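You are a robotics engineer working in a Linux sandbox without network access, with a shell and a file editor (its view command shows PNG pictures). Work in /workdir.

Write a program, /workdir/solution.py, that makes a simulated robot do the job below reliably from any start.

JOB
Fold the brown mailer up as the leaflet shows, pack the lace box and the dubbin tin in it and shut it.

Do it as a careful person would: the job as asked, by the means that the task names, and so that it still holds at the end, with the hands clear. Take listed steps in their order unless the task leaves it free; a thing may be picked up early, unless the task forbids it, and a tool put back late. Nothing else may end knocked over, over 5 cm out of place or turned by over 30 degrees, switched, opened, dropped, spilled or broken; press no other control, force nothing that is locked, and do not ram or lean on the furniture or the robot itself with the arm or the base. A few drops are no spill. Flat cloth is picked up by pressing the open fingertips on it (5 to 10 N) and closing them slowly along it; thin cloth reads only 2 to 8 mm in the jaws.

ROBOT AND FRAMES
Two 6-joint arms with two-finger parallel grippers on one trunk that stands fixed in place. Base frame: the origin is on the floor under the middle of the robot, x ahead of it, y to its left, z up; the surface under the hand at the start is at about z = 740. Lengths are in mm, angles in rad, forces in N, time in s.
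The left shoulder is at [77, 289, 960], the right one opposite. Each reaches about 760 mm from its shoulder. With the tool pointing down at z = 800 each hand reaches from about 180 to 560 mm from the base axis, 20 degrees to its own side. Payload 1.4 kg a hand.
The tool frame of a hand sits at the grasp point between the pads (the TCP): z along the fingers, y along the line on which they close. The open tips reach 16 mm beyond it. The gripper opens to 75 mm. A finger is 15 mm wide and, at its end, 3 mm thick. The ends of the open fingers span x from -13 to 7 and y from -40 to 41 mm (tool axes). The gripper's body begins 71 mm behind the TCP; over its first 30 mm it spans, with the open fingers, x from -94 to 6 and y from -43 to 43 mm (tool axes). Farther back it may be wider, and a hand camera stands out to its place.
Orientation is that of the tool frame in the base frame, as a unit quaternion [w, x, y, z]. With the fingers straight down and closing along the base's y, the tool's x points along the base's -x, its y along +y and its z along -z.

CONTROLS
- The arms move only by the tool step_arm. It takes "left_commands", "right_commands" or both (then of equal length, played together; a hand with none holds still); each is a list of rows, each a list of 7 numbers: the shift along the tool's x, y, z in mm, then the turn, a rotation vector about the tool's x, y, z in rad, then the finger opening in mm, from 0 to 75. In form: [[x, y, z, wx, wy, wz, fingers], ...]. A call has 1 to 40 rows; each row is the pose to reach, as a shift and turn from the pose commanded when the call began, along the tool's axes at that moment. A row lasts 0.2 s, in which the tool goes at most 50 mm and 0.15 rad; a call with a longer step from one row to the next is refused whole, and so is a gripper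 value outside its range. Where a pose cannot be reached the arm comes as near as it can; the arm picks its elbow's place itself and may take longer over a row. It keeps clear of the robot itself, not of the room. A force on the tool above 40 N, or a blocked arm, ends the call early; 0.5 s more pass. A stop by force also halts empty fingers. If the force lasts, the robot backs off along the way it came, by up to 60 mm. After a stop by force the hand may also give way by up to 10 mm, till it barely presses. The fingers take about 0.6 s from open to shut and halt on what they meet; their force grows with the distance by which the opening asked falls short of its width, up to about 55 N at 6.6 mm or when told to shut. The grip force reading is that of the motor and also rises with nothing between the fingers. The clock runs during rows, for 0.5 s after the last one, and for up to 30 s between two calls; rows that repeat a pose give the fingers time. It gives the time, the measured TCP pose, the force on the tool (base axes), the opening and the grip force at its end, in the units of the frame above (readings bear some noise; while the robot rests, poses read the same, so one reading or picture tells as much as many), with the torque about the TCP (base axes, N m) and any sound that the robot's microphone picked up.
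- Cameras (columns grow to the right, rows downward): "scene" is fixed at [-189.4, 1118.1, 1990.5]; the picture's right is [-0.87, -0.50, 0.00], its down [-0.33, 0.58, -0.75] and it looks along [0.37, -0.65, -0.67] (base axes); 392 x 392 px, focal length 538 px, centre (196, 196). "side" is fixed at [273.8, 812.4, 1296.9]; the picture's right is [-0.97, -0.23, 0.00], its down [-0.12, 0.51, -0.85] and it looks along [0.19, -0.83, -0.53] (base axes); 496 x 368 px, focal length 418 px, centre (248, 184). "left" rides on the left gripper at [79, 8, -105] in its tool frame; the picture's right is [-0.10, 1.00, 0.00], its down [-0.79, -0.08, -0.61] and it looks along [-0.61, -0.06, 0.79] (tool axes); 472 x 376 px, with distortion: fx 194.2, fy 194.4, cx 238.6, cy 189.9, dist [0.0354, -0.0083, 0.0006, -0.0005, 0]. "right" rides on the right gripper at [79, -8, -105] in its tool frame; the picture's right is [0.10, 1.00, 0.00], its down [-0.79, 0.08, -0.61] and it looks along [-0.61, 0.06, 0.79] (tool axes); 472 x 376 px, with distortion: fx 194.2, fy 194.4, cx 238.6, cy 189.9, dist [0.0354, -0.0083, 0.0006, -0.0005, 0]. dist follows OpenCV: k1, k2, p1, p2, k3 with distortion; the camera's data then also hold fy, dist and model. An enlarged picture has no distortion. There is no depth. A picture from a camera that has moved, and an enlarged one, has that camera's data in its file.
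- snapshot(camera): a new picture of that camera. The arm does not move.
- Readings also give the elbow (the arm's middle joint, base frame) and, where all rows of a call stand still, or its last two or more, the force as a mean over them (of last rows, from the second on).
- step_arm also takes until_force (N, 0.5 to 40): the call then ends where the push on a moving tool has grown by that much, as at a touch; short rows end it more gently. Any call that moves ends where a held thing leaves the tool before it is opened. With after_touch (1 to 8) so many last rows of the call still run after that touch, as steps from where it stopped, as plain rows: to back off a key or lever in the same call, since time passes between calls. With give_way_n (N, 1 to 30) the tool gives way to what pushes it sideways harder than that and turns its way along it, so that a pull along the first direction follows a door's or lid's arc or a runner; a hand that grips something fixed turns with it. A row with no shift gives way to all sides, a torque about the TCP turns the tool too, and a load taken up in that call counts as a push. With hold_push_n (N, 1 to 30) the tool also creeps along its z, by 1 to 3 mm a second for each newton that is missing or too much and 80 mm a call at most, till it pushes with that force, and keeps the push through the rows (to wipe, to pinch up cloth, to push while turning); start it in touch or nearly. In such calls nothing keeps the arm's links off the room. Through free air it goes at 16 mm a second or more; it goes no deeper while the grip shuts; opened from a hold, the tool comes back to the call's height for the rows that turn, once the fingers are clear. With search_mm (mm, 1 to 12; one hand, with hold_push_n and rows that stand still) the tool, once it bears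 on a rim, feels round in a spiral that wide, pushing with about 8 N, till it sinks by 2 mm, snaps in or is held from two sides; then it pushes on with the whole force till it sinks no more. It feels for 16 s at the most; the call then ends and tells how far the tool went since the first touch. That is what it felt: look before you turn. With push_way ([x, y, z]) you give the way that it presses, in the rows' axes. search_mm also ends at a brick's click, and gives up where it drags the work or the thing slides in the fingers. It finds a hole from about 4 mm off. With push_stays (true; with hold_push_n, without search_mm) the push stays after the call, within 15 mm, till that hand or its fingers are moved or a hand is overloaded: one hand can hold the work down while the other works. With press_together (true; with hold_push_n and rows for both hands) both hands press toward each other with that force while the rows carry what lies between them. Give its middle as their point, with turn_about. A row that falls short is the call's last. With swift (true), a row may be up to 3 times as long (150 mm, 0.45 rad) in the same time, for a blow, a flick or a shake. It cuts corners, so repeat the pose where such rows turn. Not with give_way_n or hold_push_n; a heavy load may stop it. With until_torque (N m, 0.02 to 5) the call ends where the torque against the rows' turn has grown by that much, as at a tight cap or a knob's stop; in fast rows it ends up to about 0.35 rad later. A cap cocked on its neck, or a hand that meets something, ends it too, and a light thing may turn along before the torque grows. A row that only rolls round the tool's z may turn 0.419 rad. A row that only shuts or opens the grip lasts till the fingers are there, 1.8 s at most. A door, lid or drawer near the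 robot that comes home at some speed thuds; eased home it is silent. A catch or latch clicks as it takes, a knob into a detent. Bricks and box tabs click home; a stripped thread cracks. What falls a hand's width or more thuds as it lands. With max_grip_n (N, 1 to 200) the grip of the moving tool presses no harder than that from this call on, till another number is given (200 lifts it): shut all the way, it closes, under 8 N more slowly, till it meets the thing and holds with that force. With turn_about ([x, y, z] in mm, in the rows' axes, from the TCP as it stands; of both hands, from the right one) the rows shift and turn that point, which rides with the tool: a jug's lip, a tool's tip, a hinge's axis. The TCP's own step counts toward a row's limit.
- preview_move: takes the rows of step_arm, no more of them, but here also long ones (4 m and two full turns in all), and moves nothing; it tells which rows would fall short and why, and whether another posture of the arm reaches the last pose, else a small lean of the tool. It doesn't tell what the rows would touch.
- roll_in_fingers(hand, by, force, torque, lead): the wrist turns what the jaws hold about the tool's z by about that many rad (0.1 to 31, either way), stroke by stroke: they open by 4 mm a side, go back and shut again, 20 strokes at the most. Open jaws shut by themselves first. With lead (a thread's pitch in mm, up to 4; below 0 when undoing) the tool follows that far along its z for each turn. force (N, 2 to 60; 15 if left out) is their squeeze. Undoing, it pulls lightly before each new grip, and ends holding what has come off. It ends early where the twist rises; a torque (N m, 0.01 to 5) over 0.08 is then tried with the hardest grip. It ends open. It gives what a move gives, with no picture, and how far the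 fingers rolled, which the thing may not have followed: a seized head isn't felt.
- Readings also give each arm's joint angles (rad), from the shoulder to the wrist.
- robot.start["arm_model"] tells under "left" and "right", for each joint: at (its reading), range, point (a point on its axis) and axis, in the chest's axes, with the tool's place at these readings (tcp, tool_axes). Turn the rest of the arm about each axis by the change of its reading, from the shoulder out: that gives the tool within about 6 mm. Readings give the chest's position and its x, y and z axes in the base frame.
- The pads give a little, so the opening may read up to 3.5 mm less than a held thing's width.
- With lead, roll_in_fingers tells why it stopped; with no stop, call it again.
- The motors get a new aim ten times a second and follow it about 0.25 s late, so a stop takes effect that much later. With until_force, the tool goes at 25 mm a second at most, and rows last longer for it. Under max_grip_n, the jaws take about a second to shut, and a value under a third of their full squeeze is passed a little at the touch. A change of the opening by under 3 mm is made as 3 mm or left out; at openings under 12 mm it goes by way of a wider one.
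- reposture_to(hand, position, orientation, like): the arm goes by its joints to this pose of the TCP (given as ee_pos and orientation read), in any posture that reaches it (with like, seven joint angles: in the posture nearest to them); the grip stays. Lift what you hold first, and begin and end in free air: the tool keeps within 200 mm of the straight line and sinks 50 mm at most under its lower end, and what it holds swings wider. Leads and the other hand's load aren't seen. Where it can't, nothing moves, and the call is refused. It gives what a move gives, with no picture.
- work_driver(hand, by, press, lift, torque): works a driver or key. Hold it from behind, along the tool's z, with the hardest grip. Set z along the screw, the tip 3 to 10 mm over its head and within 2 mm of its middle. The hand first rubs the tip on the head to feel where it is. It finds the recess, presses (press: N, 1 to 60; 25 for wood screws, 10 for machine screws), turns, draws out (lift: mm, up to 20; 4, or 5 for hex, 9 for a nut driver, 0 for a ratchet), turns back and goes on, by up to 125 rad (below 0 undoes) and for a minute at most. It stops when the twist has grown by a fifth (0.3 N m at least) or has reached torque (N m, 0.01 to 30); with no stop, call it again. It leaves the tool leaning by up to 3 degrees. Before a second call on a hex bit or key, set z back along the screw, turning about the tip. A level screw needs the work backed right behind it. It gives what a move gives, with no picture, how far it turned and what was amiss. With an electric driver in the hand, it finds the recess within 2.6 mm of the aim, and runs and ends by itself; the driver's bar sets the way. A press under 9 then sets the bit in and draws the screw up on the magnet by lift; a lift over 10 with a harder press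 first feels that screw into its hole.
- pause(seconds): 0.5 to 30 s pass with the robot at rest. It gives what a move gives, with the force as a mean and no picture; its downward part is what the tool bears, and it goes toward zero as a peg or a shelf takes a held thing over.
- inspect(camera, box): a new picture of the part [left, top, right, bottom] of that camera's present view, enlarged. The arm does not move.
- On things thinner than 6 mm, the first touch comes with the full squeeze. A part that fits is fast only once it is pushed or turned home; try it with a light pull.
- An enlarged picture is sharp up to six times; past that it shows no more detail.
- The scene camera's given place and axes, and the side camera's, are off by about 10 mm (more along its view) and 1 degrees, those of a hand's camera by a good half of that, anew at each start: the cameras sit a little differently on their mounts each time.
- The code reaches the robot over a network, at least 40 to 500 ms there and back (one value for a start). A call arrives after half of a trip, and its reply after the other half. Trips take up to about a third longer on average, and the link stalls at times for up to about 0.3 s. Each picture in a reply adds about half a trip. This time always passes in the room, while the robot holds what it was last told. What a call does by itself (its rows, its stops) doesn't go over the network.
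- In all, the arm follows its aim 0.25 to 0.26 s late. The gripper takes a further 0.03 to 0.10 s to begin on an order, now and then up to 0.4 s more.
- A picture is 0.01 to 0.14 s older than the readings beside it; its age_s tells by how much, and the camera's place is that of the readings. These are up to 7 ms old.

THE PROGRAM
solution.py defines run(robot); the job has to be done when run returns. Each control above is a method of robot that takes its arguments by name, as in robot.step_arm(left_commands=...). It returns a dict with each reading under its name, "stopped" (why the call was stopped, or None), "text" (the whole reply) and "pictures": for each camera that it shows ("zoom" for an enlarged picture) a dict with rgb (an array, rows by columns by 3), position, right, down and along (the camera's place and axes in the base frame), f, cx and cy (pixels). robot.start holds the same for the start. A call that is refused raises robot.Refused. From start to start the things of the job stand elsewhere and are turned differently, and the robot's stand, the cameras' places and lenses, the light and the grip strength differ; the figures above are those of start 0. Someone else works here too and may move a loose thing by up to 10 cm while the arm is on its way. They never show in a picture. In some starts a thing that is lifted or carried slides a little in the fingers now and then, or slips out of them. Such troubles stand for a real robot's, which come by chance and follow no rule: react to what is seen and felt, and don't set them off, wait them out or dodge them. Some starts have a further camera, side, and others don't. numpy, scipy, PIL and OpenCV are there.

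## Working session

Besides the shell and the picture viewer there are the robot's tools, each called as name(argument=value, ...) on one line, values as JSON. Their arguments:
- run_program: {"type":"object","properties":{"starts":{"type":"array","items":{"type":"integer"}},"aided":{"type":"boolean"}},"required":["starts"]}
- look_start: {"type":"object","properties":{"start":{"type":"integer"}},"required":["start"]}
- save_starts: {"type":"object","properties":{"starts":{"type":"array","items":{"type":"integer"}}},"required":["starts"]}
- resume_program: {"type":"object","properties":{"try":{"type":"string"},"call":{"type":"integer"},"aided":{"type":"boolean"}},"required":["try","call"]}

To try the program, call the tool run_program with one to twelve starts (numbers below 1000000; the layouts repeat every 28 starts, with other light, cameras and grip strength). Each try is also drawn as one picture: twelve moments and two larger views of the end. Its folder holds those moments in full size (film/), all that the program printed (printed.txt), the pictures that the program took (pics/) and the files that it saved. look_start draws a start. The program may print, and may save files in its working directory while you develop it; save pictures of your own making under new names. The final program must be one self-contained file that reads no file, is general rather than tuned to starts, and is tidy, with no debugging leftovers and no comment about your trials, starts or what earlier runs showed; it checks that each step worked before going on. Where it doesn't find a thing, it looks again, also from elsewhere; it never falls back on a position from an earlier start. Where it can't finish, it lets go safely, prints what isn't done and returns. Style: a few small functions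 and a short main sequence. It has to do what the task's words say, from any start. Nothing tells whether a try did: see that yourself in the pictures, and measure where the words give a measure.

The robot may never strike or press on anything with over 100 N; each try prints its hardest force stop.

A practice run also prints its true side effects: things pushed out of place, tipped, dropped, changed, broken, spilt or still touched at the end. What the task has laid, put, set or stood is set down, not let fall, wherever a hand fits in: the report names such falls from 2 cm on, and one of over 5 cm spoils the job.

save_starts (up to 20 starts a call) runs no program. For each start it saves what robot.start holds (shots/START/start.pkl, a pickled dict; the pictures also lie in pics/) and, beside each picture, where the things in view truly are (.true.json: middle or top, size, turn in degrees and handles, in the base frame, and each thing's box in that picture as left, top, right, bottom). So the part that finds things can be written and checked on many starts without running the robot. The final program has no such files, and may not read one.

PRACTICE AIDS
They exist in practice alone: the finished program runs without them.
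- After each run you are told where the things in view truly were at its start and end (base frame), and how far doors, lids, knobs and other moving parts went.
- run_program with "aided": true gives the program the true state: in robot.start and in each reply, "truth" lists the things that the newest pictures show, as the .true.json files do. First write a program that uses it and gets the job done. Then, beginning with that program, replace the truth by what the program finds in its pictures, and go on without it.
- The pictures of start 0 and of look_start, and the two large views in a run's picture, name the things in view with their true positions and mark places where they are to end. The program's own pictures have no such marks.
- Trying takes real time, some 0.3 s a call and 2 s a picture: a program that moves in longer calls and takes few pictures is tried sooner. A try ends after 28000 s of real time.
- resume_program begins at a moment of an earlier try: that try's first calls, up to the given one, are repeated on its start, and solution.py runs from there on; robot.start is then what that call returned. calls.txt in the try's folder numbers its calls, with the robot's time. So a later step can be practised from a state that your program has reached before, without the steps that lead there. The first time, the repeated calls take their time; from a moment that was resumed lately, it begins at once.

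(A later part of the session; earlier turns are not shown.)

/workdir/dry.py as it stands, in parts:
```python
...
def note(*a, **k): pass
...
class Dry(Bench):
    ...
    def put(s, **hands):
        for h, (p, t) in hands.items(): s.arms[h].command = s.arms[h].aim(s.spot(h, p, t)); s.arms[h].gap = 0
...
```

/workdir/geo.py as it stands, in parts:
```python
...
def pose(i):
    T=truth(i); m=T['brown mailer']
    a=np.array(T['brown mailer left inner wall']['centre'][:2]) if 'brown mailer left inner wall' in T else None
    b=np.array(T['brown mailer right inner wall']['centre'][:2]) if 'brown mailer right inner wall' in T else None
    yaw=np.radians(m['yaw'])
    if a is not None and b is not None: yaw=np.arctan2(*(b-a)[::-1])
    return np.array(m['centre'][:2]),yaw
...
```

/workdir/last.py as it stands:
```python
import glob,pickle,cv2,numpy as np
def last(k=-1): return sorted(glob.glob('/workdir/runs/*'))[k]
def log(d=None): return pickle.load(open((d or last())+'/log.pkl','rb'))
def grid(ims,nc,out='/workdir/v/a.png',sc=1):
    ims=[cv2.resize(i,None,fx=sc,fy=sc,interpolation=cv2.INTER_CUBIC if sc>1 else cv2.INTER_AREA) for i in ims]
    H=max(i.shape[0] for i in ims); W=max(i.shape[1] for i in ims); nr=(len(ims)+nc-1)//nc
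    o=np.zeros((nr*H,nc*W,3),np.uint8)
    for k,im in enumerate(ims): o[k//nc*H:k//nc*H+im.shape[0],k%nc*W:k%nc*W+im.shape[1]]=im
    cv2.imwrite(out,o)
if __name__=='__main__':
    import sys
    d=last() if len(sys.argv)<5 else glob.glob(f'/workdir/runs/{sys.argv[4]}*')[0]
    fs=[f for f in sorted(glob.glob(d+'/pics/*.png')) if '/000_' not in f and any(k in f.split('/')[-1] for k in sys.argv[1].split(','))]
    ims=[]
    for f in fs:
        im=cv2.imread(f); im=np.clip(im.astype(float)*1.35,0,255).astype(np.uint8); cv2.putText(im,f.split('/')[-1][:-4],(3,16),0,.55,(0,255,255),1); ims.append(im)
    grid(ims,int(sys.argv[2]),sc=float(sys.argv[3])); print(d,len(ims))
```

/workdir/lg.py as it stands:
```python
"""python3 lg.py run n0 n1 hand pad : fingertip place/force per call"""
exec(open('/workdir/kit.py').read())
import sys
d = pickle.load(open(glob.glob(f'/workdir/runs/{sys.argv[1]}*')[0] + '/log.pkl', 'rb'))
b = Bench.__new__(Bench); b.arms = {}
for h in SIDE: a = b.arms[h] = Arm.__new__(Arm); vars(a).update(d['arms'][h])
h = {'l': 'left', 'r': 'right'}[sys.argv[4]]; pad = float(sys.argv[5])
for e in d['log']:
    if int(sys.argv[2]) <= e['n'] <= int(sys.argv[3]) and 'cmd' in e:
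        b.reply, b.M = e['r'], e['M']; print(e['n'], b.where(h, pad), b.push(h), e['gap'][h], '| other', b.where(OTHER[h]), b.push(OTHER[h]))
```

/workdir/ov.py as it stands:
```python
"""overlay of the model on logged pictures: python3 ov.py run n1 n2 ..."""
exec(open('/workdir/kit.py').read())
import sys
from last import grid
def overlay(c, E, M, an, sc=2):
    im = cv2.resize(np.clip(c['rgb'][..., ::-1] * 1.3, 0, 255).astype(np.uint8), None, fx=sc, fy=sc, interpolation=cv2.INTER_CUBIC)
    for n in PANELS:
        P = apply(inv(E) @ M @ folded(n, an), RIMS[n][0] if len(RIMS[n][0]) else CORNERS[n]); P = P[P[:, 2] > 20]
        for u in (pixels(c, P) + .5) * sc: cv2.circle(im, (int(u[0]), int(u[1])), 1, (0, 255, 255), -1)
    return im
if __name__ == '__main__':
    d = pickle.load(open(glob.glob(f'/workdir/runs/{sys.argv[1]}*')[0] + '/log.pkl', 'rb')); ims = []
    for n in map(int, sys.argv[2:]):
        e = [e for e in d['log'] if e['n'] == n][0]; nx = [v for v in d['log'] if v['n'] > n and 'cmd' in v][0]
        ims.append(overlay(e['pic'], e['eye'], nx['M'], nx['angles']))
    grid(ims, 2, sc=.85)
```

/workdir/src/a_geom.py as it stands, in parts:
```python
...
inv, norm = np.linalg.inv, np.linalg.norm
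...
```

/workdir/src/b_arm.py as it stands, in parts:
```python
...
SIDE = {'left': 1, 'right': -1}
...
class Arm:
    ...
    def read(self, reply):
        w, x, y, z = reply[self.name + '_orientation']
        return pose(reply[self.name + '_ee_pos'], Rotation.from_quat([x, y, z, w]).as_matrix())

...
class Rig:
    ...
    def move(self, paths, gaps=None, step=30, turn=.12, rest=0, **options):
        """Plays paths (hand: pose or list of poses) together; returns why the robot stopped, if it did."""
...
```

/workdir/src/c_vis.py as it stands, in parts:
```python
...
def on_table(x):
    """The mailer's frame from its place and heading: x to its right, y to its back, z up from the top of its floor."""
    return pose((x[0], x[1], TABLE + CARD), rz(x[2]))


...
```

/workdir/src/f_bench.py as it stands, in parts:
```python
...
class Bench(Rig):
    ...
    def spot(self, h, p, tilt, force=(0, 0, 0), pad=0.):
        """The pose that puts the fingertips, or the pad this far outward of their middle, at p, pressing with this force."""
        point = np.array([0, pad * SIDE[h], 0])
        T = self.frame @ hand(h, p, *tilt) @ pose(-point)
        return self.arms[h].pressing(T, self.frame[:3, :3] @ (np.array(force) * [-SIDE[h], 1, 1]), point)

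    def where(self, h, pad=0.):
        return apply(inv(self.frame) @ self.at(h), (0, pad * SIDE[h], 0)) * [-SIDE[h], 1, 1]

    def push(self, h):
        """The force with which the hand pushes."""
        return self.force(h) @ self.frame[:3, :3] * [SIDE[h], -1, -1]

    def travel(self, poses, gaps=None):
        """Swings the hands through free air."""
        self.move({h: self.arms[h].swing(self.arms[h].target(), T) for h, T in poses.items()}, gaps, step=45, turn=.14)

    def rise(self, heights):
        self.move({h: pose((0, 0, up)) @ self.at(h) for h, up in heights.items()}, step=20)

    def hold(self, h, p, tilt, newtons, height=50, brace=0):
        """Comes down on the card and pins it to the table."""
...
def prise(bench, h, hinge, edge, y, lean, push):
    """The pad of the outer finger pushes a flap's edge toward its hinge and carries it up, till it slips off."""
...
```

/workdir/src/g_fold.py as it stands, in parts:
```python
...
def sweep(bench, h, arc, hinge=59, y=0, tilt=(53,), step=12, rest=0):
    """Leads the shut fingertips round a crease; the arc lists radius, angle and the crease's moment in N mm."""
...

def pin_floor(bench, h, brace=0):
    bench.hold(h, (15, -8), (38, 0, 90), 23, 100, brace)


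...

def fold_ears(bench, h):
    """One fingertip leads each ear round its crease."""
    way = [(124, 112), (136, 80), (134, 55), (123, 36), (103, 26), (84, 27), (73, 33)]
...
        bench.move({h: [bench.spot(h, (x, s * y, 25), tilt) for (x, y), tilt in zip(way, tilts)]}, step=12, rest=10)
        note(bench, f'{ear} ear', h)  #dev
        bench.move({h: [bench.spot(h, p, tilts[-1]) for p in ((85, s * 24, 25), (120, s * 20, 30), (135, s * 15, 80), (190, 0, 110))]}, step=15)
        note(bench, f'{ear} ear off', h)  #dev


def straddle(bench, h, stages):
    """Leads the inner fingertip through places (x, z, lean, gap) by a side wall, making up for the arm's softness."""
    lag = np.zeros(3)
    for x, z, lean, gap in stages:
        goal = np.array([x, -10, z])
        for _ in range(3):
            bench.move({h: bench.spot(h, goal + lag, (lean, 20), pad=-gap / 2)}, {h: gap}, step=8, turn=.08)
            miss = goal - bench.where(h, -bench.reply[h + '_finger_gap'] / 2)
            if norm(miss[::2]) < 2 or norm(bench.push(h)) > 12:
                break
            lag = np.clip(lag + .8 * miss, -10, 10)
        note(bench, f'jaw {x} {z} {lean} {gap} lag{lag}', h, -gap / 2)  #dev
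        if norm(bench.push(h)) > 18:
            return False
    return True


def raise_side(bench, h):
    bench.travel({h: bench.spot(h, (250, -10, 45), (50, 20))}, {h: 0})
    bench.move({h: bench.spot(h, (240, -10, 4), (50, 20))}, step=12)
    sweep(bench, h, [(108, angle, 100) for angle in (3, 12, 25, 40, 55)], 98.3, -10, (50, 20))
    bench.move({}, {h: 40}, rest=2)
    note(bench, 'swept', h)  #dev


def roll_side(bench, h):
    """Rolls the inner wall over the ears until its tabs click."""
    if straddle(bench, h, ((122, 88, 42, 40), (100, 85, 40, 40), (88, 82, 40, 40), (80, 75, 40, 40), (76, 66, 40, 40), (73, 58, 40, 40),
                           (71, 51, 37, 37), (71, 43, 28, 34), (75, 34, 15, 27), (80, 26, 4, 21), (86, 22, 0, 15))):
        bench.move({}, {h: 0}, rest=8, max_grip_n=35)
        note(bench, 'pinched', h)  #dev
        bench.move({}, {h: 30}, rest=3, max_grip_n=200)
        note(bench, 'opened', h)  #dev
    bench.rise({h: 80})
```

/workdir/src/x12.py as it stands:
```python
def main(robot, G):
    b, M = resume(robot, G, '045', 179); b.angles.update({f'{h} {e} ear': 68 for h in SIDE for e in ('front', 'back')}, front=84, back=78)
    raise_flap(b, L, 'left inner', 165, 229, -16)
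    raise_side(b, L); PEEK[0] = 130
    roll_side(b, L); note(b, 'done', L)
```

View /workdir/v/a.png

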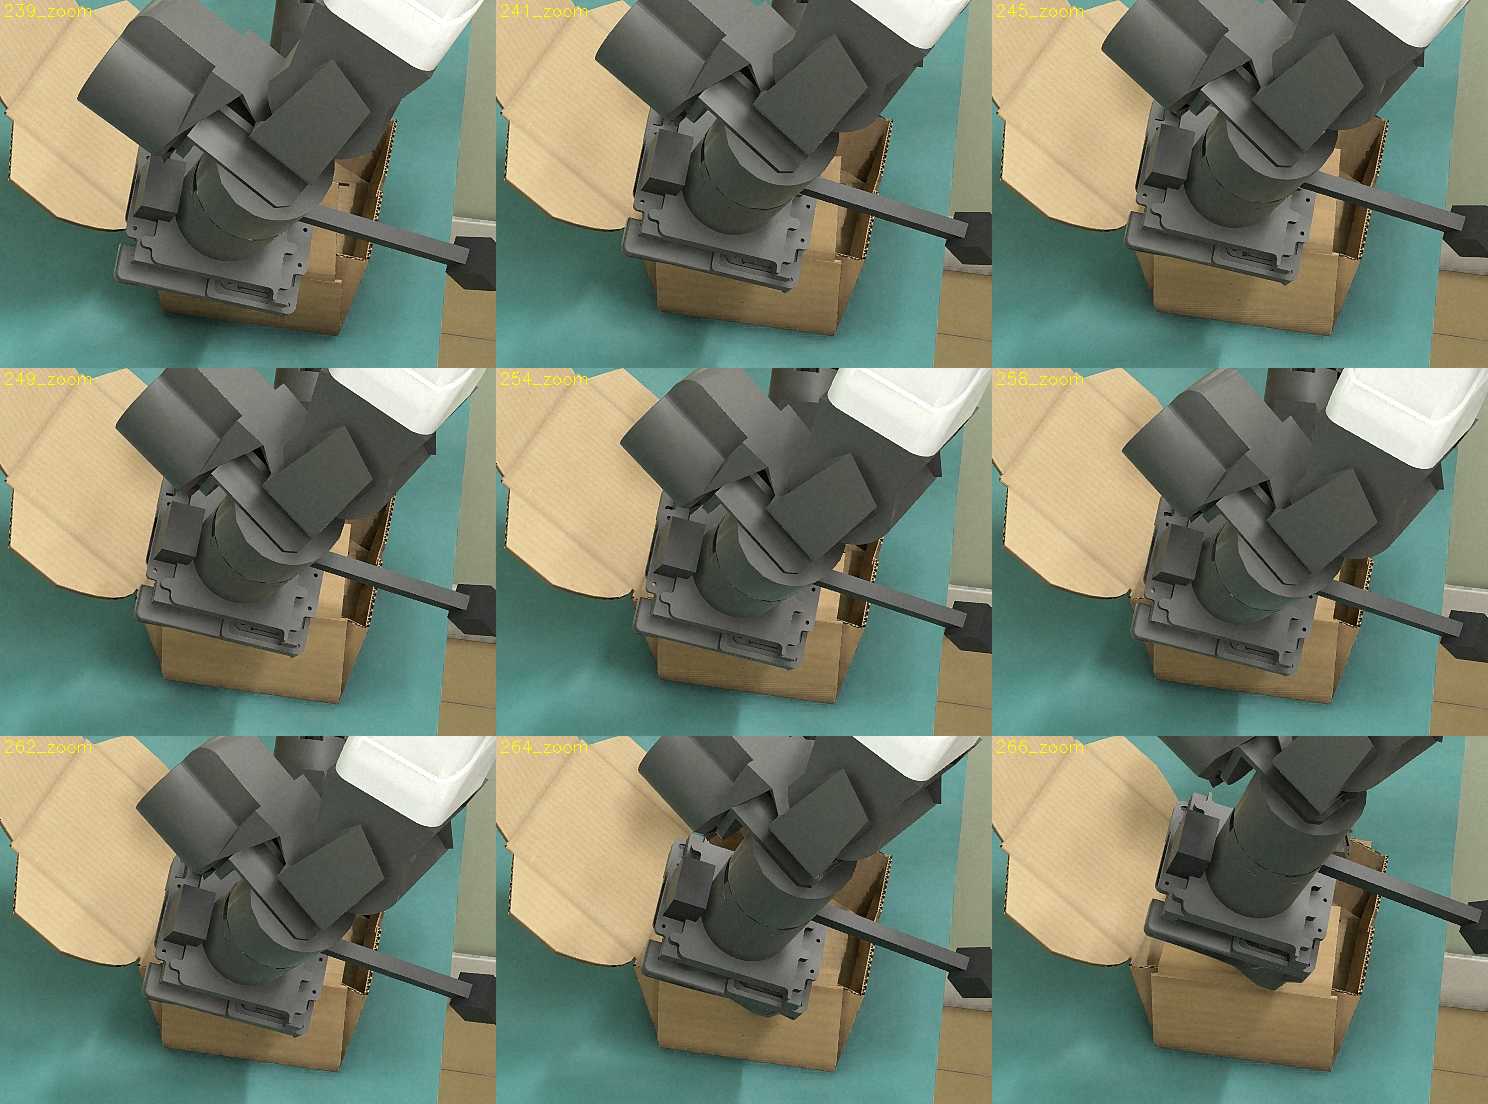

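```bash
cd /workdir
python3 - <<'E'
s=open('src/g_fold.py').read()
a=s.index('def pin_floor'); b=s.index('def fold_ears')
s=s[:a]+'''PIN = (10, 15)


def pin_floor(bench, h, brace=0):
    bench.hold(h, (22, -8), PIN, 23, 130, brace)


def unpin_floor(bench, h):
    bench.move({h: [bench.spot(h, (22, -8, z), PIN) for z in (3, 40, 135)]})


'''+s[b:]
a=s.index('def straddle')
s=s[:a]+'''def raise_side(bench, h):
    """Folds an outer wall up against the ears; it springs halfway back."""
    tilt = (50, 20)
    bench.travel({h: bench.spot(h, (250, -10, 45), tilt)}, {h: 0})
    bench.move({h: bench.spot(h, (240, -10, 4), tilt)}, step=12)
    sweep(bench, h, [(108, angle, 100) for angle in (3, 12, 25, 40, 55)] + [(96, 70, 150), (90, 86, 150)], 98.3, -10, tilt, rest=10)
    note(bench, 'side up', h)  #dev
    bench.move({h: [bench.spot(h, p, tilt) for p in ((135, -10, 85), (185, -10, 70), (220, -10, 90), (220, -10, 140))]}, step=20)
    note(bench, 'side off', h)  #dev


def clamp_ears(bench, h):
    """Takes both ears of this side between the jaws and strokes them down, which pulls front and back wall upright."""
    tilt = (0, 20)
    bench.travel({h: bench.spot(h, (95, 2, 135), tilt)}, {h: 0})
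    bench.move({h: bench.spot(h, (98, 2, 75), tilt)}, step=20)
    bench.move({h: bench.spot(h, (103, 2, 52), tilt)}, {h: 32}, step=8)
    note(bench, 'above ears', h)  #dev
    bench.move({h: bench.spot(h, (102, 2, 38), tilt)}, {h: 26}, step=8)
    bench.move({h: bench.spot(h, (99, 2, 24), tilt)}, {h: 16}, step=8)
    note(bench, 'round ears', h)  #dev
    bench.move({h: bench.spot(h, (96, 2, 18), tilt)}, {h: 1.5}, rest=4)
    note(bench, 'ears pinched', h)  #dev
    for n in range(0, 30, 4):
        bench.move({h: bench.spot(h, (96, 2, 4), tilt, (0, 0, -n))}, step=4)
        note(bench, f'stroke {n}', h)  #dev
        if -bench.push(h)[2] > 21:
            break


def straddle(bench, h, stages):
    """Leads the inner fingertip through places (x, z, lean, gap, push down) by a side wall, making up for the arm's softness."""
    lag = np.zeros(3)
    for x, z, lean, gap, down in stages:
        goal = np.array([x, -10, z])
        for _ in range(3):
            bench.move({h: bench.spot(h, goal + lag, (lean, 20), (0, 0, -down), -gap / 2)}, {h: gap}, step=8, turn=.08)
            miss = goal - bench.where(h, -bench.reply[h + '_finger_gap'] / 2)
            if norm(miss[::2]) < 2 or norm(bench.push(h)) > 12:
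                break
            lag = np.clip(lag + .7 * miss, -12, 12)
        note(bench, f'jaw {x} {z} lag{lag}', h, -gap / 2)  #dev
        if norm(bench.push(h)) > 20:
            return False
    return True


def roll_side(bench, h):
    """Rolls the inner wall over the ears until its tabs click."""
    bench.travel({h: bench.spot(h, (205, -10, 85), (45, 20), pad=-20)}, {h: 40})
    bench.move({h: [bench.spot(h, p, (42, 20), pad=-20) for p in ((160, -10, 80), (122, -10, 88))]}, step=12)
    if straddle(bench, h, ((100, 85, 40, 40, 0), (88, 82, 40, 40, 1), (80, 75, 40, 40, 4), (76, 66, 40, 40, 5), (73, 58, 40, 40, 5),
                           (71, 51, 37, 37, 5), (71, 43, 28, 34, 4), (75, 34, 15, 27, 3), (80, 26, 4, 21, 2), (86, 22, 0, 15, 1))):
        bench.move({}, {h: 0}, rest=8, max_grip_n=35)
        note(bench, 'pinched', h)  #dev
        bench.move({}, {h: 30}, rest=3, max_grip_n=200)
        note(bench, 'opened', h)  #dev
    bench.rise({h: 80})
'''
open('src/g_fold.py','w').write(s)
E
cat > t.py <<'E'
exec(open('/workdir/dry.py').read())
def seen(*a): pass
for soft,x,y in ((0,385,0),(1,385,0)):
    b = Dry(on_table([x,y,-90]),soft); b.put(left=((204, -10, 85), (40,20)), right=((15, -8, 1), (38,0,90)))
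    b.sets = [dict(back=78, lid=-33, tuck=19, front=80, **{f'{h} {e} ear':72 for h in SIDE for e in ('front','back')})]; b.lim=8
    raise_side(b,L); b.sets[0].update({'left outer':55,'left inner':14})
    b.move({R: [b.spot(R, p, (38, 0, 90)) for p in ((15, -8, 3), (25, -8, 40), (40, -8, 100), (150, -8, 130))]}); b.travel({R:b.spot(R,(220,-20,120),(20,))})
    b.travel({L:b.spot(L,(200,-8,150),PIN)}); pin_floor(b,L); prise(b,R,165,229,-16,8,24); raise_side(b,R); b.sets[0].update({'right outer':55,'right inner':14})
    unpin_floor(b,L); clamp_ears(b,L)
    b.sets[0].update({'right outer':0,'right inner':0,'right front ear':90,'right back ear':90,'back':90,'front':90,'left front ear':90,'left back ear':90}); roll_side(b,R)
    print()
E
python3 t.py | grep -v '^   ' | uniq
```

```text
clamp_ears:114 n2 m1.07 lfinger-left front ear=5@1s0 lfinger-left back ear=6@1s0
clamp_ears:115 n2 m1.06 lfinger-left back ear=-1@1s0 lfinger-left front ear=1@1s0
clamp_ears:117 n5 m1.07 lfinger-left front ear=1@0s0 lfinger-left back ear=4@0s0
clamp_ears:120 n4 m1.05 lfinger-left back ear=-1@3s0 lfinger-left front ear=-1@1s0 lfinger-left outer=6@3s0 lbody-left inner=7@3s0
clamp_ears:120 n1 m1.05 lfinger-left back ear=-1@0s0 lfinger-left front ear=-1@0s0 lfinger-left outer=6@0s0 lbody-left inner=7@0s0
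straddle:132 n2 m0.66 rfinger-right front ear=3@1s0
straddle:132 n1 m0.67 rfinger-right front ear=0@0s0
straddle:132 n1 m0.67 rfinger-right front ear=-0@0s0
straddle:132 n2 m0.70 rfinger-right front ear=-1@0s0 rfinger-right back ear=6@1s0
straddle:132 n1 m0.73 rfinger-right front ear=-1@0s0 rfinger-right back ear=7@0s0
straddle:132 n3 m0.76 rfinger-right front ear=-1@1s0 rfinger-right back ear=2@2s0
straddle:132 n1 m0.84 rfinger-right front ear=-1@0s0 rfinger-right back ear=4@0s0
straddle:132 n3 m0.88 rfinger-right front ear=-1@1s0 rfinger-right back ear=0@1s0
straddle:132 n1 m0.96 rfinger-right front ear=-1@0s0 rfinger-right back ear=1@0s0
straddle:132 n1 m0.96 rfinger-right front ear=-1@0s0 rfinger-right back ear=2@0s0
straddle:132 n1 m0.99 rfinger-right front ear=1@0s0 rfinger-right back ear=1@0s0
roll_side:149 n9 m0.99 rfinger-right front ear=-1@0s0 rfinger-right back ear=4@0s0
roll_side:151 n4 m0.99 rfinger-right front ear=3@0s0 rfinger-right back ear=3@0s0
roll_side:153 n4 m0.94 rfinger-right front ear=3@0s0
```

```bash
cd /workdir && ls && ls src && cat b.sh && cat src/g_fold.py
```

```text
__pycache__
b.sh
cache
cal2.pkl
cal41.pkl
clear.py
dev
dry.py
geo.py
kit.py
last.py
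lg.py
mont.py
ov.py
pics
runs
shots
solution.py
src
start0
t.py
t1.py
t2.py
t3.py
v
a_geom.py
b_arm.py
c_vis.py
d_card.py
dev.py
e_see.py
f_bench.py
g_fold.py
x1.py
x10.py
x10b.py
x11.py
x12.py
x13.py
x14.py
x2.py
x3.py
x4.py
x5.py
x6.py
x7.py
x8.py
x9.py
x9b.py
#!/bin/bash
cd /workdir; cat src/[a-w]_*.py src/dev.py $(for a in "$@"; do echo src/$a.py; done) > solution.py; python3 -m py_compile solution.py
# ---------------------------------------------------------------- folding

AXIS = -CARD / 2


def sweep(bench, h, arc, hinge=59, y=0, tilt=(53,), step=12, rest=0):
    """Leads the shut fingertips round a crease; the arc lists radius, angle and the crease's moment in N mm."""
    path = []
    for r, angle, moment in arc:
        p, up = polar((hinge, AXIS), r, angle, np.interp(angle, [0, 30, 100, 140], [0, 4.5, 4.5, 1]), y)
        path.append(bench.spot(h, p, tilt, up * moment / r))
    bench.move({h: path}, step=step, rest=rest)


def overfold(bench, h, first, y):
    """Folds a wall far past upright, so that it springs back to about upright."""
    sweep(bench, h, [(49, angle, 260) for angle in np.linspace(first, 130, 8)], y=y)
    for k in range(12):
        sweep(bench, h, [(49, min(136 + 4.5 * k, 160), 300 + 85 * k)], y=y, step=3)
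        x, _, z = bench.where(h)
        if np.degrees(np.arctan2(z - AXIS, x - 59)) > 152 or norm(bench.push(h)) > 26:
            break
    bench.robot.pause(seconds=8)
    note(bench, 'overfold', h)  #dev
    sweep(bench, h, [(49, angle, 0) for angle in (150, 125, 100, 80, 65)], y=y, step=20)
    bench.move({h: [bench.spot(h, (170, y, 35), (50,)), bench.spot(h, (230, y, 60), (40,)), bench.spot(h, (240, y, 120), (30,))]})


def fold_back(bench):
    """The fingertips go under the tuck and raise lid and back wall as one; then they fold the wall alone,
    while the holding hand turns the lid back and out of the way."""
    h, tilt = 'left', (14,)
    bench.hold('right', (28, 0), tilt, 20, 70)
    bench.travel({h: bench.spot(h, (305, 0, 40), (53,))}, {h: 0})
    bench.move({h: bench.spot(h, (300, 0, 3), (53,))}, step=12)
    sweep(bench, h, [(222, 1, 0), (218, 8, 0), (210, 15, 100), (200, 25, 200), (192, 35, 260)] +
          [(187, angle, 260) for angle in np.linspace(47, 108, 6)], rest=12)
    note(bench, 'pass 1', h)  #dev
    sweep(bench, h, [(190, angle, 0) for angle in (90, 72, 55, 40)], step=25)
    bench.move({h: [bench.spot(h, p, (53,)) for p in ((220, 0, 90), (170, 0, 20), (115, 0, 16))]}, step=20)
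    note(bench, 'under', h)  #dev
    overfold(bench, h, 40, 0)
    bench.move({'right': [bench.spot('right', p, tilt) for p in ((28, 0, 3), (35, 0, 50), (160, 0, 110))]})


def fold_front(bench):
    """The left hand comes over the lid and pins the floor; the right folds the front wall."""
    h, tilt = 'right', (0, 20)
    bench.travel({'left': bench.spot('left', (240, -20, 250), (0, 30)), h: bench.spot(h, (220, -25, 110), (45,))})
    bench.move({'left': [bench.spot('left', (10, -20, 250), (0, 30)), bench.spot('left', (10, -10, 60), tilt)]})
    bench.hold('left', (26, -10), tilt, 20, 30)
    note(bench, 'held', 'left')  #dev
    bench.travel({h: bench.spot(h, (140, -25, 45), (53,))}, {h: 0})
    bench.move({h: [bench.spot(h, p, (53,)) for p in ((130, -25, 4), (112, -25, 4))]}, step=12)
    overfold(bench, h, 22, -25)
    bench.move({'left': [bench.spot('left', p, tilt) for p in ((26, -10, 3), (10, -10, 40), (0, -10, 110))]})


def turn_round(bench, place):
    """Takes the front wall between the left fingers and turns the mailer till its lid is away from the robot."""
    h, tilt = 'left', (0, 15)
    bench.travel({h: bench.spot(h, (-70, -35, 100), tilt), 'right': bench.spot('right', (300, -30, 160), (20,))}, {h: 45})
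    bench.move({h: [bench.spot(h, p, tilt) for p in ((-70, -35, 50), (-61, -35, 38))]}, step=15, rest=1)
    bench.move({}, {h: 0}, rest=6, max_grip_n=25)
    note(bench, 'pinched', h)  #dev
    grip, goal = inv(bench.M) @ bench.arms[h].target(), on_table([*place, -90])
    bench.move({h: [pose((0, 0, 1)) @ between(bench.M, goal, t) @ grip for t in np.linspace(.1, 1, 10)]}, turn=.1, rest=2)
    bench.M = goal
    bench.move({}, {h: 45}, rest=2, max_grip_n=200)
    bench.rise({h: 80})


PIN = (10, 15)


def pin_floor(bench, h, brace=0):
    bench.hold(h, (22, -8), PIN, 23, 130, brace)


def unpin_floor(bench, h):
    bench.move({h: [bench.spot(h, (22, -8, z), PIN) for z in (3, 40, 135)]})


def fold_ears(bench, h):
    """One fingertip leads each ear round its crease."""
    way = [(124, 112), (136, 80), (134, 55), (123, 36), (103, 26), (84, 27), (73, 33)]
    for ear, s, tilts in (('front', -1, [(50, 0, 90)] * 7), ('back', 1, [(50, 12, 0), (52, 12, 0), (55, 15, 0), (55, 25, 10), (50, 30, 30), (47, 30, 50), (45, 30, 60)])):
        bench.travel({h: bench.spot(h, (200, s * 112, 70), tilts[0])}, {h: 0})
        bench.move({h: [bench.spot(h, (175, s * 114, 25), tilts[0]), bench.spot(h, (124, s * 114, 25), tilts[0])]}, step=15)
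        bench.move({h: [bench.spot(h, (x, s * y, 25), tilt) for (x, y), tilt in zip(way, tilts)]}, step=12, rest=10)
        note(bench, f'{ear} ear', h)  #dev
        bench.move({h: [bench.spot(h, p, tilts[-1]) for p in ((85, s * 24, 25), (120, s * 20, 30), (135, s * 15, 80), (190, 0, 110))]}, step=15)
        note(bench, f'{ear} ear off', h)  #dev


def raise_side(bench, h):
    """Folds an outer wall up against the ears; it springs halfway back."""
    tilt = (50, 20)
    bench.travel({h: bench.spot(h, (250, -10, 45), tilt)}, {h: 0})
    bench.move({h: bench.spot(h, (240, -10, 4), tilt)}, step=12)
    sweep(bench, h, [(108, angle, 100) for angle in (3, 12, 25, 40, 55)] + [(96, 70, 150), (90, 86, 150)], 98.3, -10, tilt, rest=10)
    note(bench, 'side up', h)  #dev
    bench.move({h: [bench.spot(h, p, tilt) for p in ((135, -10, 85), (185, -10, 70), (220, -10, 90), (220, -10, 140))]}, step=20)
    note(bench, 'side off', h)  #dev


def clamp_ears(bench, h):
    """Takes both ears of this side between the jaws and strokes them down, which pulls front and back wall upright."""
    tilt = (0, 20)
    bench.travel({h: bench.spot(h, (95, 2, 135), tilt)}, {h: 0})
    bench.move({h: bench.spot(h, (98, 2, 75), tilt)}, step=20)
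    bench.move({h: bench.spot(h, (103, 2, 52), tilt)}, {h: 32}, step=8)
    note(bench, 'above ears', h)  #dev
    bench.move({h: bench.spot(h, (102, 2, 38), tilt)}, {h: 26}, step=8)
    bench.move({h: bench.spot(h, (99, 2, 24), tilt)}, {h: 16}, step=8)
    note(bench, 'round ears', h)  #dev
    bench.move({h: bench.spot(h, (96, 2, 18), tilt)}, {h: 1.5}, rest=4)
    note(bench, 'ears pinched', h)  #dev
    for n in range(0, 30, 4):
        bench.move({h: bench.spot(h, (96, 2, 4), tilt, (0, 0, -n))}, step=4)
        note(bench, f'stroke {n}', h)  #dev
        if -bench.push(h)[2] > 21:
            break


def straddle(bench, h, stages):
    """Leads the inner fingertip through places (x, z, lean, gap, push down) by a side wall, making up for the arm's softness."""
    lag = np.zeros(3)
    for x, z, lean, gap, down in stages:
        goal = np.array([x, -10, z])
        for _ in range(3):
            bench.move({h: bench.spot(h, goal + lag, (lean, 20), (0, 0, -down), -gap / 2)}, {h: gap}, step=8, turn=.08)
            miss = goal - bench.where(h, -bench.reply[h + '_finger_gap'] / 2)
            if norm(miss[::2]) < 2 or norm(bench.push(h)) > 12:
                break
            lag = np.clip(lag + .7 * miss, -12, 12)
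        note(bench, f'jaw {x} {z} lag{lag}', h, -gap / 2)  #dev
        if norm(bench.push(h)) > 20:
            return False
    return True


def roll_side(bench, h):
    """Rolls the inner wall over the ears until its tabs click."""
    bench.travel({h: bench.spot(h, (205, -10, 85), (45, 20), pad=-20)}, {h: 40})
    bench.move({h: [bench.spot(h, p, (42, 20), pad=-20) for p in ((160, -10, 80), (122, -10, 88))]}, step=12)
    if straddle(bench, h, ((100, 85, 40, 40, 0), (88, 82, 40, 40, 1), (80, 75, 40, 40, 4), (76, 66, 40, 40, 5), (73, 58, 40, 40, 5),
                           (71, 51, 37, 37, 5), (71, 43, 28, 34, 4), (75, 34, 15, 27, 3), (80, 26, 4, 21, 2), (86, 22, 0, 15, 1))):
        bench.move({}, {h: 0}, rest=8, max_grip_n=35)
        note(bench, 'pinched', h)  #dev
        bench.move({}, {h: 30}, rest=3, max_grip_n=200)
        note(bench, 'opened', h)  #dev
    bench.rise({h: 80})
```

```bash
cd /workdir && cat src/a_geom.py src/b_arm.py src/d_card.py
```

```text
import cv2
import numpy as np
from scipy.ndimage import map_coordinates
from scipy.optimize import least_squares
from scipy.spatial.transform import Rotation

inv, norm = np.linalg.inv, np.linalg.norm


class Failed(Exception):
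    """A step that could not be completed."""


# ---------------------------------------------------------------- poses

def pose(p=(0, 0, 0), R=np.eye(3)):
    T = np.eye(4)
    T[:3, :3], T[:3, 3] = R, p
    return T


def rot(v):
    return cv2.Rodrigues(np.array(v, float))[0]


def rotvec(R):
    return Rotation.from_matrix(R).as_rotvec()


def rx(deg):
    return rot([np.radians(deg), 0, 0])


def ry(deg):
    return rot([0, np.radians(deg), 0])


def rz(deg):
    return rot([0, 0, np.radians(deg)])


def apply(T, P):
    return np.asarray(P, float) @ T[:3, :3].T + T[:3, 3]


def twist(x):
    """A small displacement: three shifts in mm and three turns in degrees."""
    return pose(x[:3], rot(np.radians(x[3:6])))


def untwist(T):
    return np.r_[T[:3, 3], np.degrees(rotvec(T[:3, :3]))]


def between(A, B, t):
    return pose(A[:3, 3] + t * (B[:3, 3] - A[:3, 3]), A[:3, :3] @ rot(t * rotvec(A[:3, :3].T @ B[:3, :3])))


def heading(T):
    return np.degrees(np.arctan2(T[1, 0], T[0, 0]))


def wrap(deg):
    return (deg + 180) % 360 - 180


# ---------------------------------------------------------------- arms

SIDE = {'left': 1, 'right': -1}
OTHER = {'left': 'right', 'right': 'left'}
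Q_LOW = np.array([-2.58, -1.535, .035, -1.535, .035, -2.059])
Q_HIGH = np.array([3.02, 2.059, 3.054, 1.535, 3.106, 2.059])
MASSES = [(1, (0, 0, 132), 1.47), (2, (-54, 0, 121), .98), (3, (-54, 0, 58), .47), (4, (0, 0, 5), .4), (5, (0, 0, 60), .75)]
SOFTNESS = np.array([.0038, .004, .0035, .056, .05, .05])
FLEX = np.radians([.05, .05, .05, .4, .4, .4])
DOWN = np.diag([-1., 1, -1])
TIP = pose((0, 0, 16))


def joint_axes(s):
    return np.array([(0, 0, -s), (0, 1, 0), (0, 1, 0), (0, 1, 0), (-s, 0, 0), (0, 0, -s)], float)


def links(s, q):
    """The frames of the six links and of the TCP; s is 1 for the left arm and -1 for the right."""
    places = [(60, 300 * s, 960), (20, 0, 0), (0, 0, 264), (-60, 0, 245), (0, 0, 74), (0, 0, 0)]
    T, out = np.eye(4), []
    for p, axis, angle in zip(places, joint_axes(s), q - [0, 0, 0, 0, np.pi / 2, 0]):
        T = T @ pose(p, rot(axis * angle))
        out.append(T)
    return out + [T @ pose((44, 0, 166.6))]


def solve_joints(s, T):
    """The joint angles for a TCP pose, and their margin in rad (negative where it is out of reach)."""
    R = T[:3, :3]
    w = T[:3, 3] - R @ [44, 0, 166.6] - [60, 300 * s, 960]
    azimuth = np.arctan2(w[1], w[0])
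    Z = rot([0, 0, -azimuth])
    w, z = Z @ w, Z @ R[:, 2]
    pitch, yaw = np.arctan2(z[0], z[2]) % (2 * np.pi), np.arcsin(np.clip(z[1], -1, 1))
    r, u, fore = w[0] - 74 * np.sin(pitch) - 20, w[2] - 74 * np.cos(pitch), np.hypot(60, 245)
    c = (r * r + u * u - 264 ** 2 - fore ** 2) / (2 * 264 * fore)
    bend = np.arccos(np.clip(c, -1, 1))
    shoulder = np.arctan2(r, u) - np.arctan2(fore * np.sin(bend), 264 + fore * np.cos(bend))
    elbow = bend + np.arctan2(60, 245)
    M = (rot([0, pitch, 0]) @ rot([-yaw, 0, 0])).T @ Z @ R
    q = np.array([-s * azimuth, shoulder, elbow, pitch - shoulder - elbow, np.pi / 2 + s * yaw, -s * np.arctan2(M[1, 0], M[0, 0])])
    return q, min((q - Q_LOW).min(), (Q_HIGH - q).min(), bend - .3 if c < 1 else .7 - c)


def gravity_torque(s, q):
    L = links(s, q)
    weights = np.array([[*apply(L[k], p), 1] for k, p, _ in MASSES]) * np.array([[m] for *_, m in MASSES])
    beyond = np.cumsum(weights[::-1], 0)[::-1]
    torque = np.zeros(6)
    for j in range(1, 5):
        x, y, _ = beyond[j - 1, :3] - beyond[j - 1, 3] * L[j][:3, 3]
        torque[j] = L[j][:3, :3] @ joint_axes(s)[j] @ [-y, x, 0] * 9.81e-3
    return torque


class Arm:
    """One arm with its errors: joint zeros (6), camera mount (6), foot (3) and sag (2)."""
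    SPREAD = np.array([2.] * 6 + [4, 6, 7, 1.5, 1.5, 2.] + [3, 6, 1.5] + [.02, .2])

    def __init__(self, name, start):
        self.name, self.s, self.errors = name, SIDE[name], np.zeros(17)
        self.given_mount = inv(self.read(start)) @ camera_pose(start['pictures'][name])
        self.command, self.gap = self.read(start), start[name + '_finger_gap']

    def read(self, reply):
        w, x, y, z = reply[self.name + '_orientation']
        return pose(reply[self.name + '_ee_pos'], Rotation.from_quat([x, y, z, w]).as_matrix())

    def joints(self, reply):
        return np.delete(np.array(reply[self.name + '_joint angles'], float), 2)

    def bend(self, q, e):
        give = np.repeat([.05 + e[15], .5 + e[16]], 3)
        return np.radians(e[:6] + give * gravity_torque(self.s, q))

    def true(self, q, e=None):
        """Where the fingertips really are at these joint readings."""
        e = self.errors if e is None else e
        return pose(e[12:15]) @ links(self.s, q + self.bend(q, e))[-1] @ TIP

    def mount(self, e=None):
        """The camera in the fingertip frame."""
        return inv(TIP) @ self.given_mount @ twist((self.errors if e is None else e)[6:12])

    def solve(self, T):
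        """The joint readings that put the fingertips at T, and their margin."""
        q, margin = solve_joints(self.s, pose(-self.errors[12:15]) @ T @ inv(TIP))
        q = q - self.bend(q, self.errors)
        return q, min(margin, (q - Q_LOW).min(), (Q_HIGH - q).min())

    def aim(self, T):
        q, margin = self.solve(T)
        if margin < 0:
            raise Failed(f'the {self.name} hand cannot reach {np.round(T[:3, 3])} {np.round(q, 2)}')
        return links(self.s, q)[-1]

    def torques(self, q, force, point=(0, 0, 0)):
        L = links(self.s, q)
        tip = apply(L[-1] @ TIP, point)
        return np.array([L[j][:3, :3] @ axis @ np.cross(tip - L[j][:3, 3], force) for j, axis in enumerate(joint_axes(self.s))]) / 1000

    def pressing(self, T, force, point=(0, 0, 0)):
        """The pose to ask for so that the soft arm, with its fingertips at T, presses with this force at a point of them."""
        q = self.solve(T)[0]
        return self.true(q + SOFTNESS * self.torques(q, force, point))

    def target(self):
        return self.true(solve_joints(self.s, self.command)[0])

    def swing(self, A, B):
        """A path from A to B that is straight in the joints."""
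        a, b = self.solve(A)[0], self.solve(B)[0]
        return [self.true(a + (b - a) * t) for t in np.linspace(0, 1, int(abs(a - b).max() / .1) + 2)[1:-1]] + [B]


def spaced(A, path, step, turn):
    out = []
    for B in path:
        n = int(max(norm(B[:3, 3] - A[:3, 3]) / step, norm(rotvec(A[:3, :3].T @ B[:3, :3])) / turn) - 1e-6) + 1
        out += [between(A, B, (k + 1) / n) for k in range(n)]
        A = B
    return out


class Rig:
    """Both arms, moved by the true poses of their fingertips."""

    def __init__(self, robot):
        self.robot, self.reply = robot, robot.start
        self.arms = {h: Arm(h, robot.start) for h in SIDE}

    def at(self, h):
        arm, q = self.arms[h], self.arms[h].joints(self.reply)
        return arm.true(q + FLEX * arm.torques(q, self.force(h)))

    def force(self, h):
        return np.array(self.reply[h + '_contact_force'])

    def move(self, paths, gaps=None, step=30, turn=.12, rest=0, **options):
        """Plays paths (hand: pose or list of poses) together; returns why the robot stopped, if it did."""
        rows = {}
        for h in {**paths, **(gaps or {})}:
            arm, path = self.arms[h], paths.get(h)
            arm.gap = (gaps or {}).get(h, arm.gap)
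            path = [] if path is None else spaced(arm.target(), path if isinstance(path, list) else [path], step, turn)
            rows[h] = [arm.aim(T) for T in path] or [arm.command]
        n = max(map(len, rows.values())) + rest
        for k in range(0, n, 40):
            if self.play({h: (r + r[-1:] * n)[k:min(n, k + 40)] for h, r in rows.items()}, options):
                return self.reply['stopped']

    def play(self, rows, options):
        commands = {}
        for h, path in rows.items():
            steps = [inv(self.arms[h].command) @ T for T in path]
            commands[h + '_commands'] = [np.r_[T[:3, 3], rotvec(T[:3, :3]), self.arms[h].gap].tolist() for T in steps]
        self.reply = self.robot.step_arm(**commands, **options)
        for h, arm in self.arms.items():
            arm.command = arm.read(self.reply) if self.reply['stopped'] else rows.get(h, [arm.command])[-1]
        return self.reply['stopped']

    def look(self, camera):
        """A new picture; that of a hand's camera carries the arm's joint readings."""
        picture = self.robot.snapshot(camera=camera)['pictures'][camera]
        if camera in SIDE:
            picture.update(hand=camera, joints=self.arms[camera].joints(self.reply))
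        return picture

    def eye(self, picture, e=None):
        """Where the camera of this picture really was."""
        if 'hand' not in picture:
            return camera_pose(picture)
        arm = self.arms[picture['hand']]
        return arm.true(picture['joints'], e) @ arm.mount(e)


# ---------------------------------------------------------------- the mailer's panels

def panels():
    """Each panel's parent, a point of its crease, its way outward and its outline, all on the flat blank."""
    def whole(half):
        return half + [(-x, y) for x, y in half[::-1]]

    out = {'floor': (None, (0, 0), (0, 1), whole([(98, -59), (98, 59)])),
           'front': ('floor', (0, -59), (0, -1), whole([(10.5, -121.7), (95, -121.7), (95, -59)])),
           'back': ('floor', (0, 59), (0, 1), whole([(95, 59), (95, 122)])),
           'lid': ('back', (0, 122), (0, 1), whole([(87.5, 122), (87.5, 236.4)])),
           'tuck': ('lid', (0, 236.4), (0, 1), whole([(82, 236.4), (82, 275), (76, 289), (63, 293.5)]))}
    ear = [(95, 62), (146, 62), (150, 66), (150, 103.5), (125, 118), (95, 120)]
    for h, s in SIDE.items():
        for name, parent, shape in (
                ('outer', 'floor', [(98.3, -60.3), (161.3, -60.3), (161.3, 60.3), (98.3, 60.3)]),
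                ('top', h + ' outer', [(161.3, -56.8), (168.1, -56.8), (168.1, 56.8), (161.3, 56.8)]),
                ('inner', h + ' top', [(168.1, -56.5), (229, -53.8), (229, 53.8), (168.1, 56.5)]),
                ('front ear', 'front', [(x, -y) for x, y in ear[::-1]]), ('back ear', 'back', ear),
                ('wing', 'lid', [(87.3, 123), (101, 128.5), (113, 137.5), (128, 153.5), (141, 173), (141, 212), (87.3, 229)])):
            out[f'{h} {name}'] = (parent, (-s * shape[0][0], 0), (-s, 0), [(-s * x, y) for x, y in shape])
    return out


PANELS = panels()


def folded(name, angles):
    """The move that takes a panel from the flat blank to its place at these crease angles."""
    parent, point, way, _ = PANELS[name]
    if parent is None:
        return np.eye(4)
    crease = pose((*point, -CARD / 2))
    turn = rot(np.radians(angles.get(name, 0.)) * np.array([way[1], -way[0], 0]))
    return folded(parent, angles) @ crease @ pose(R=turn) @ inv(crease)
```

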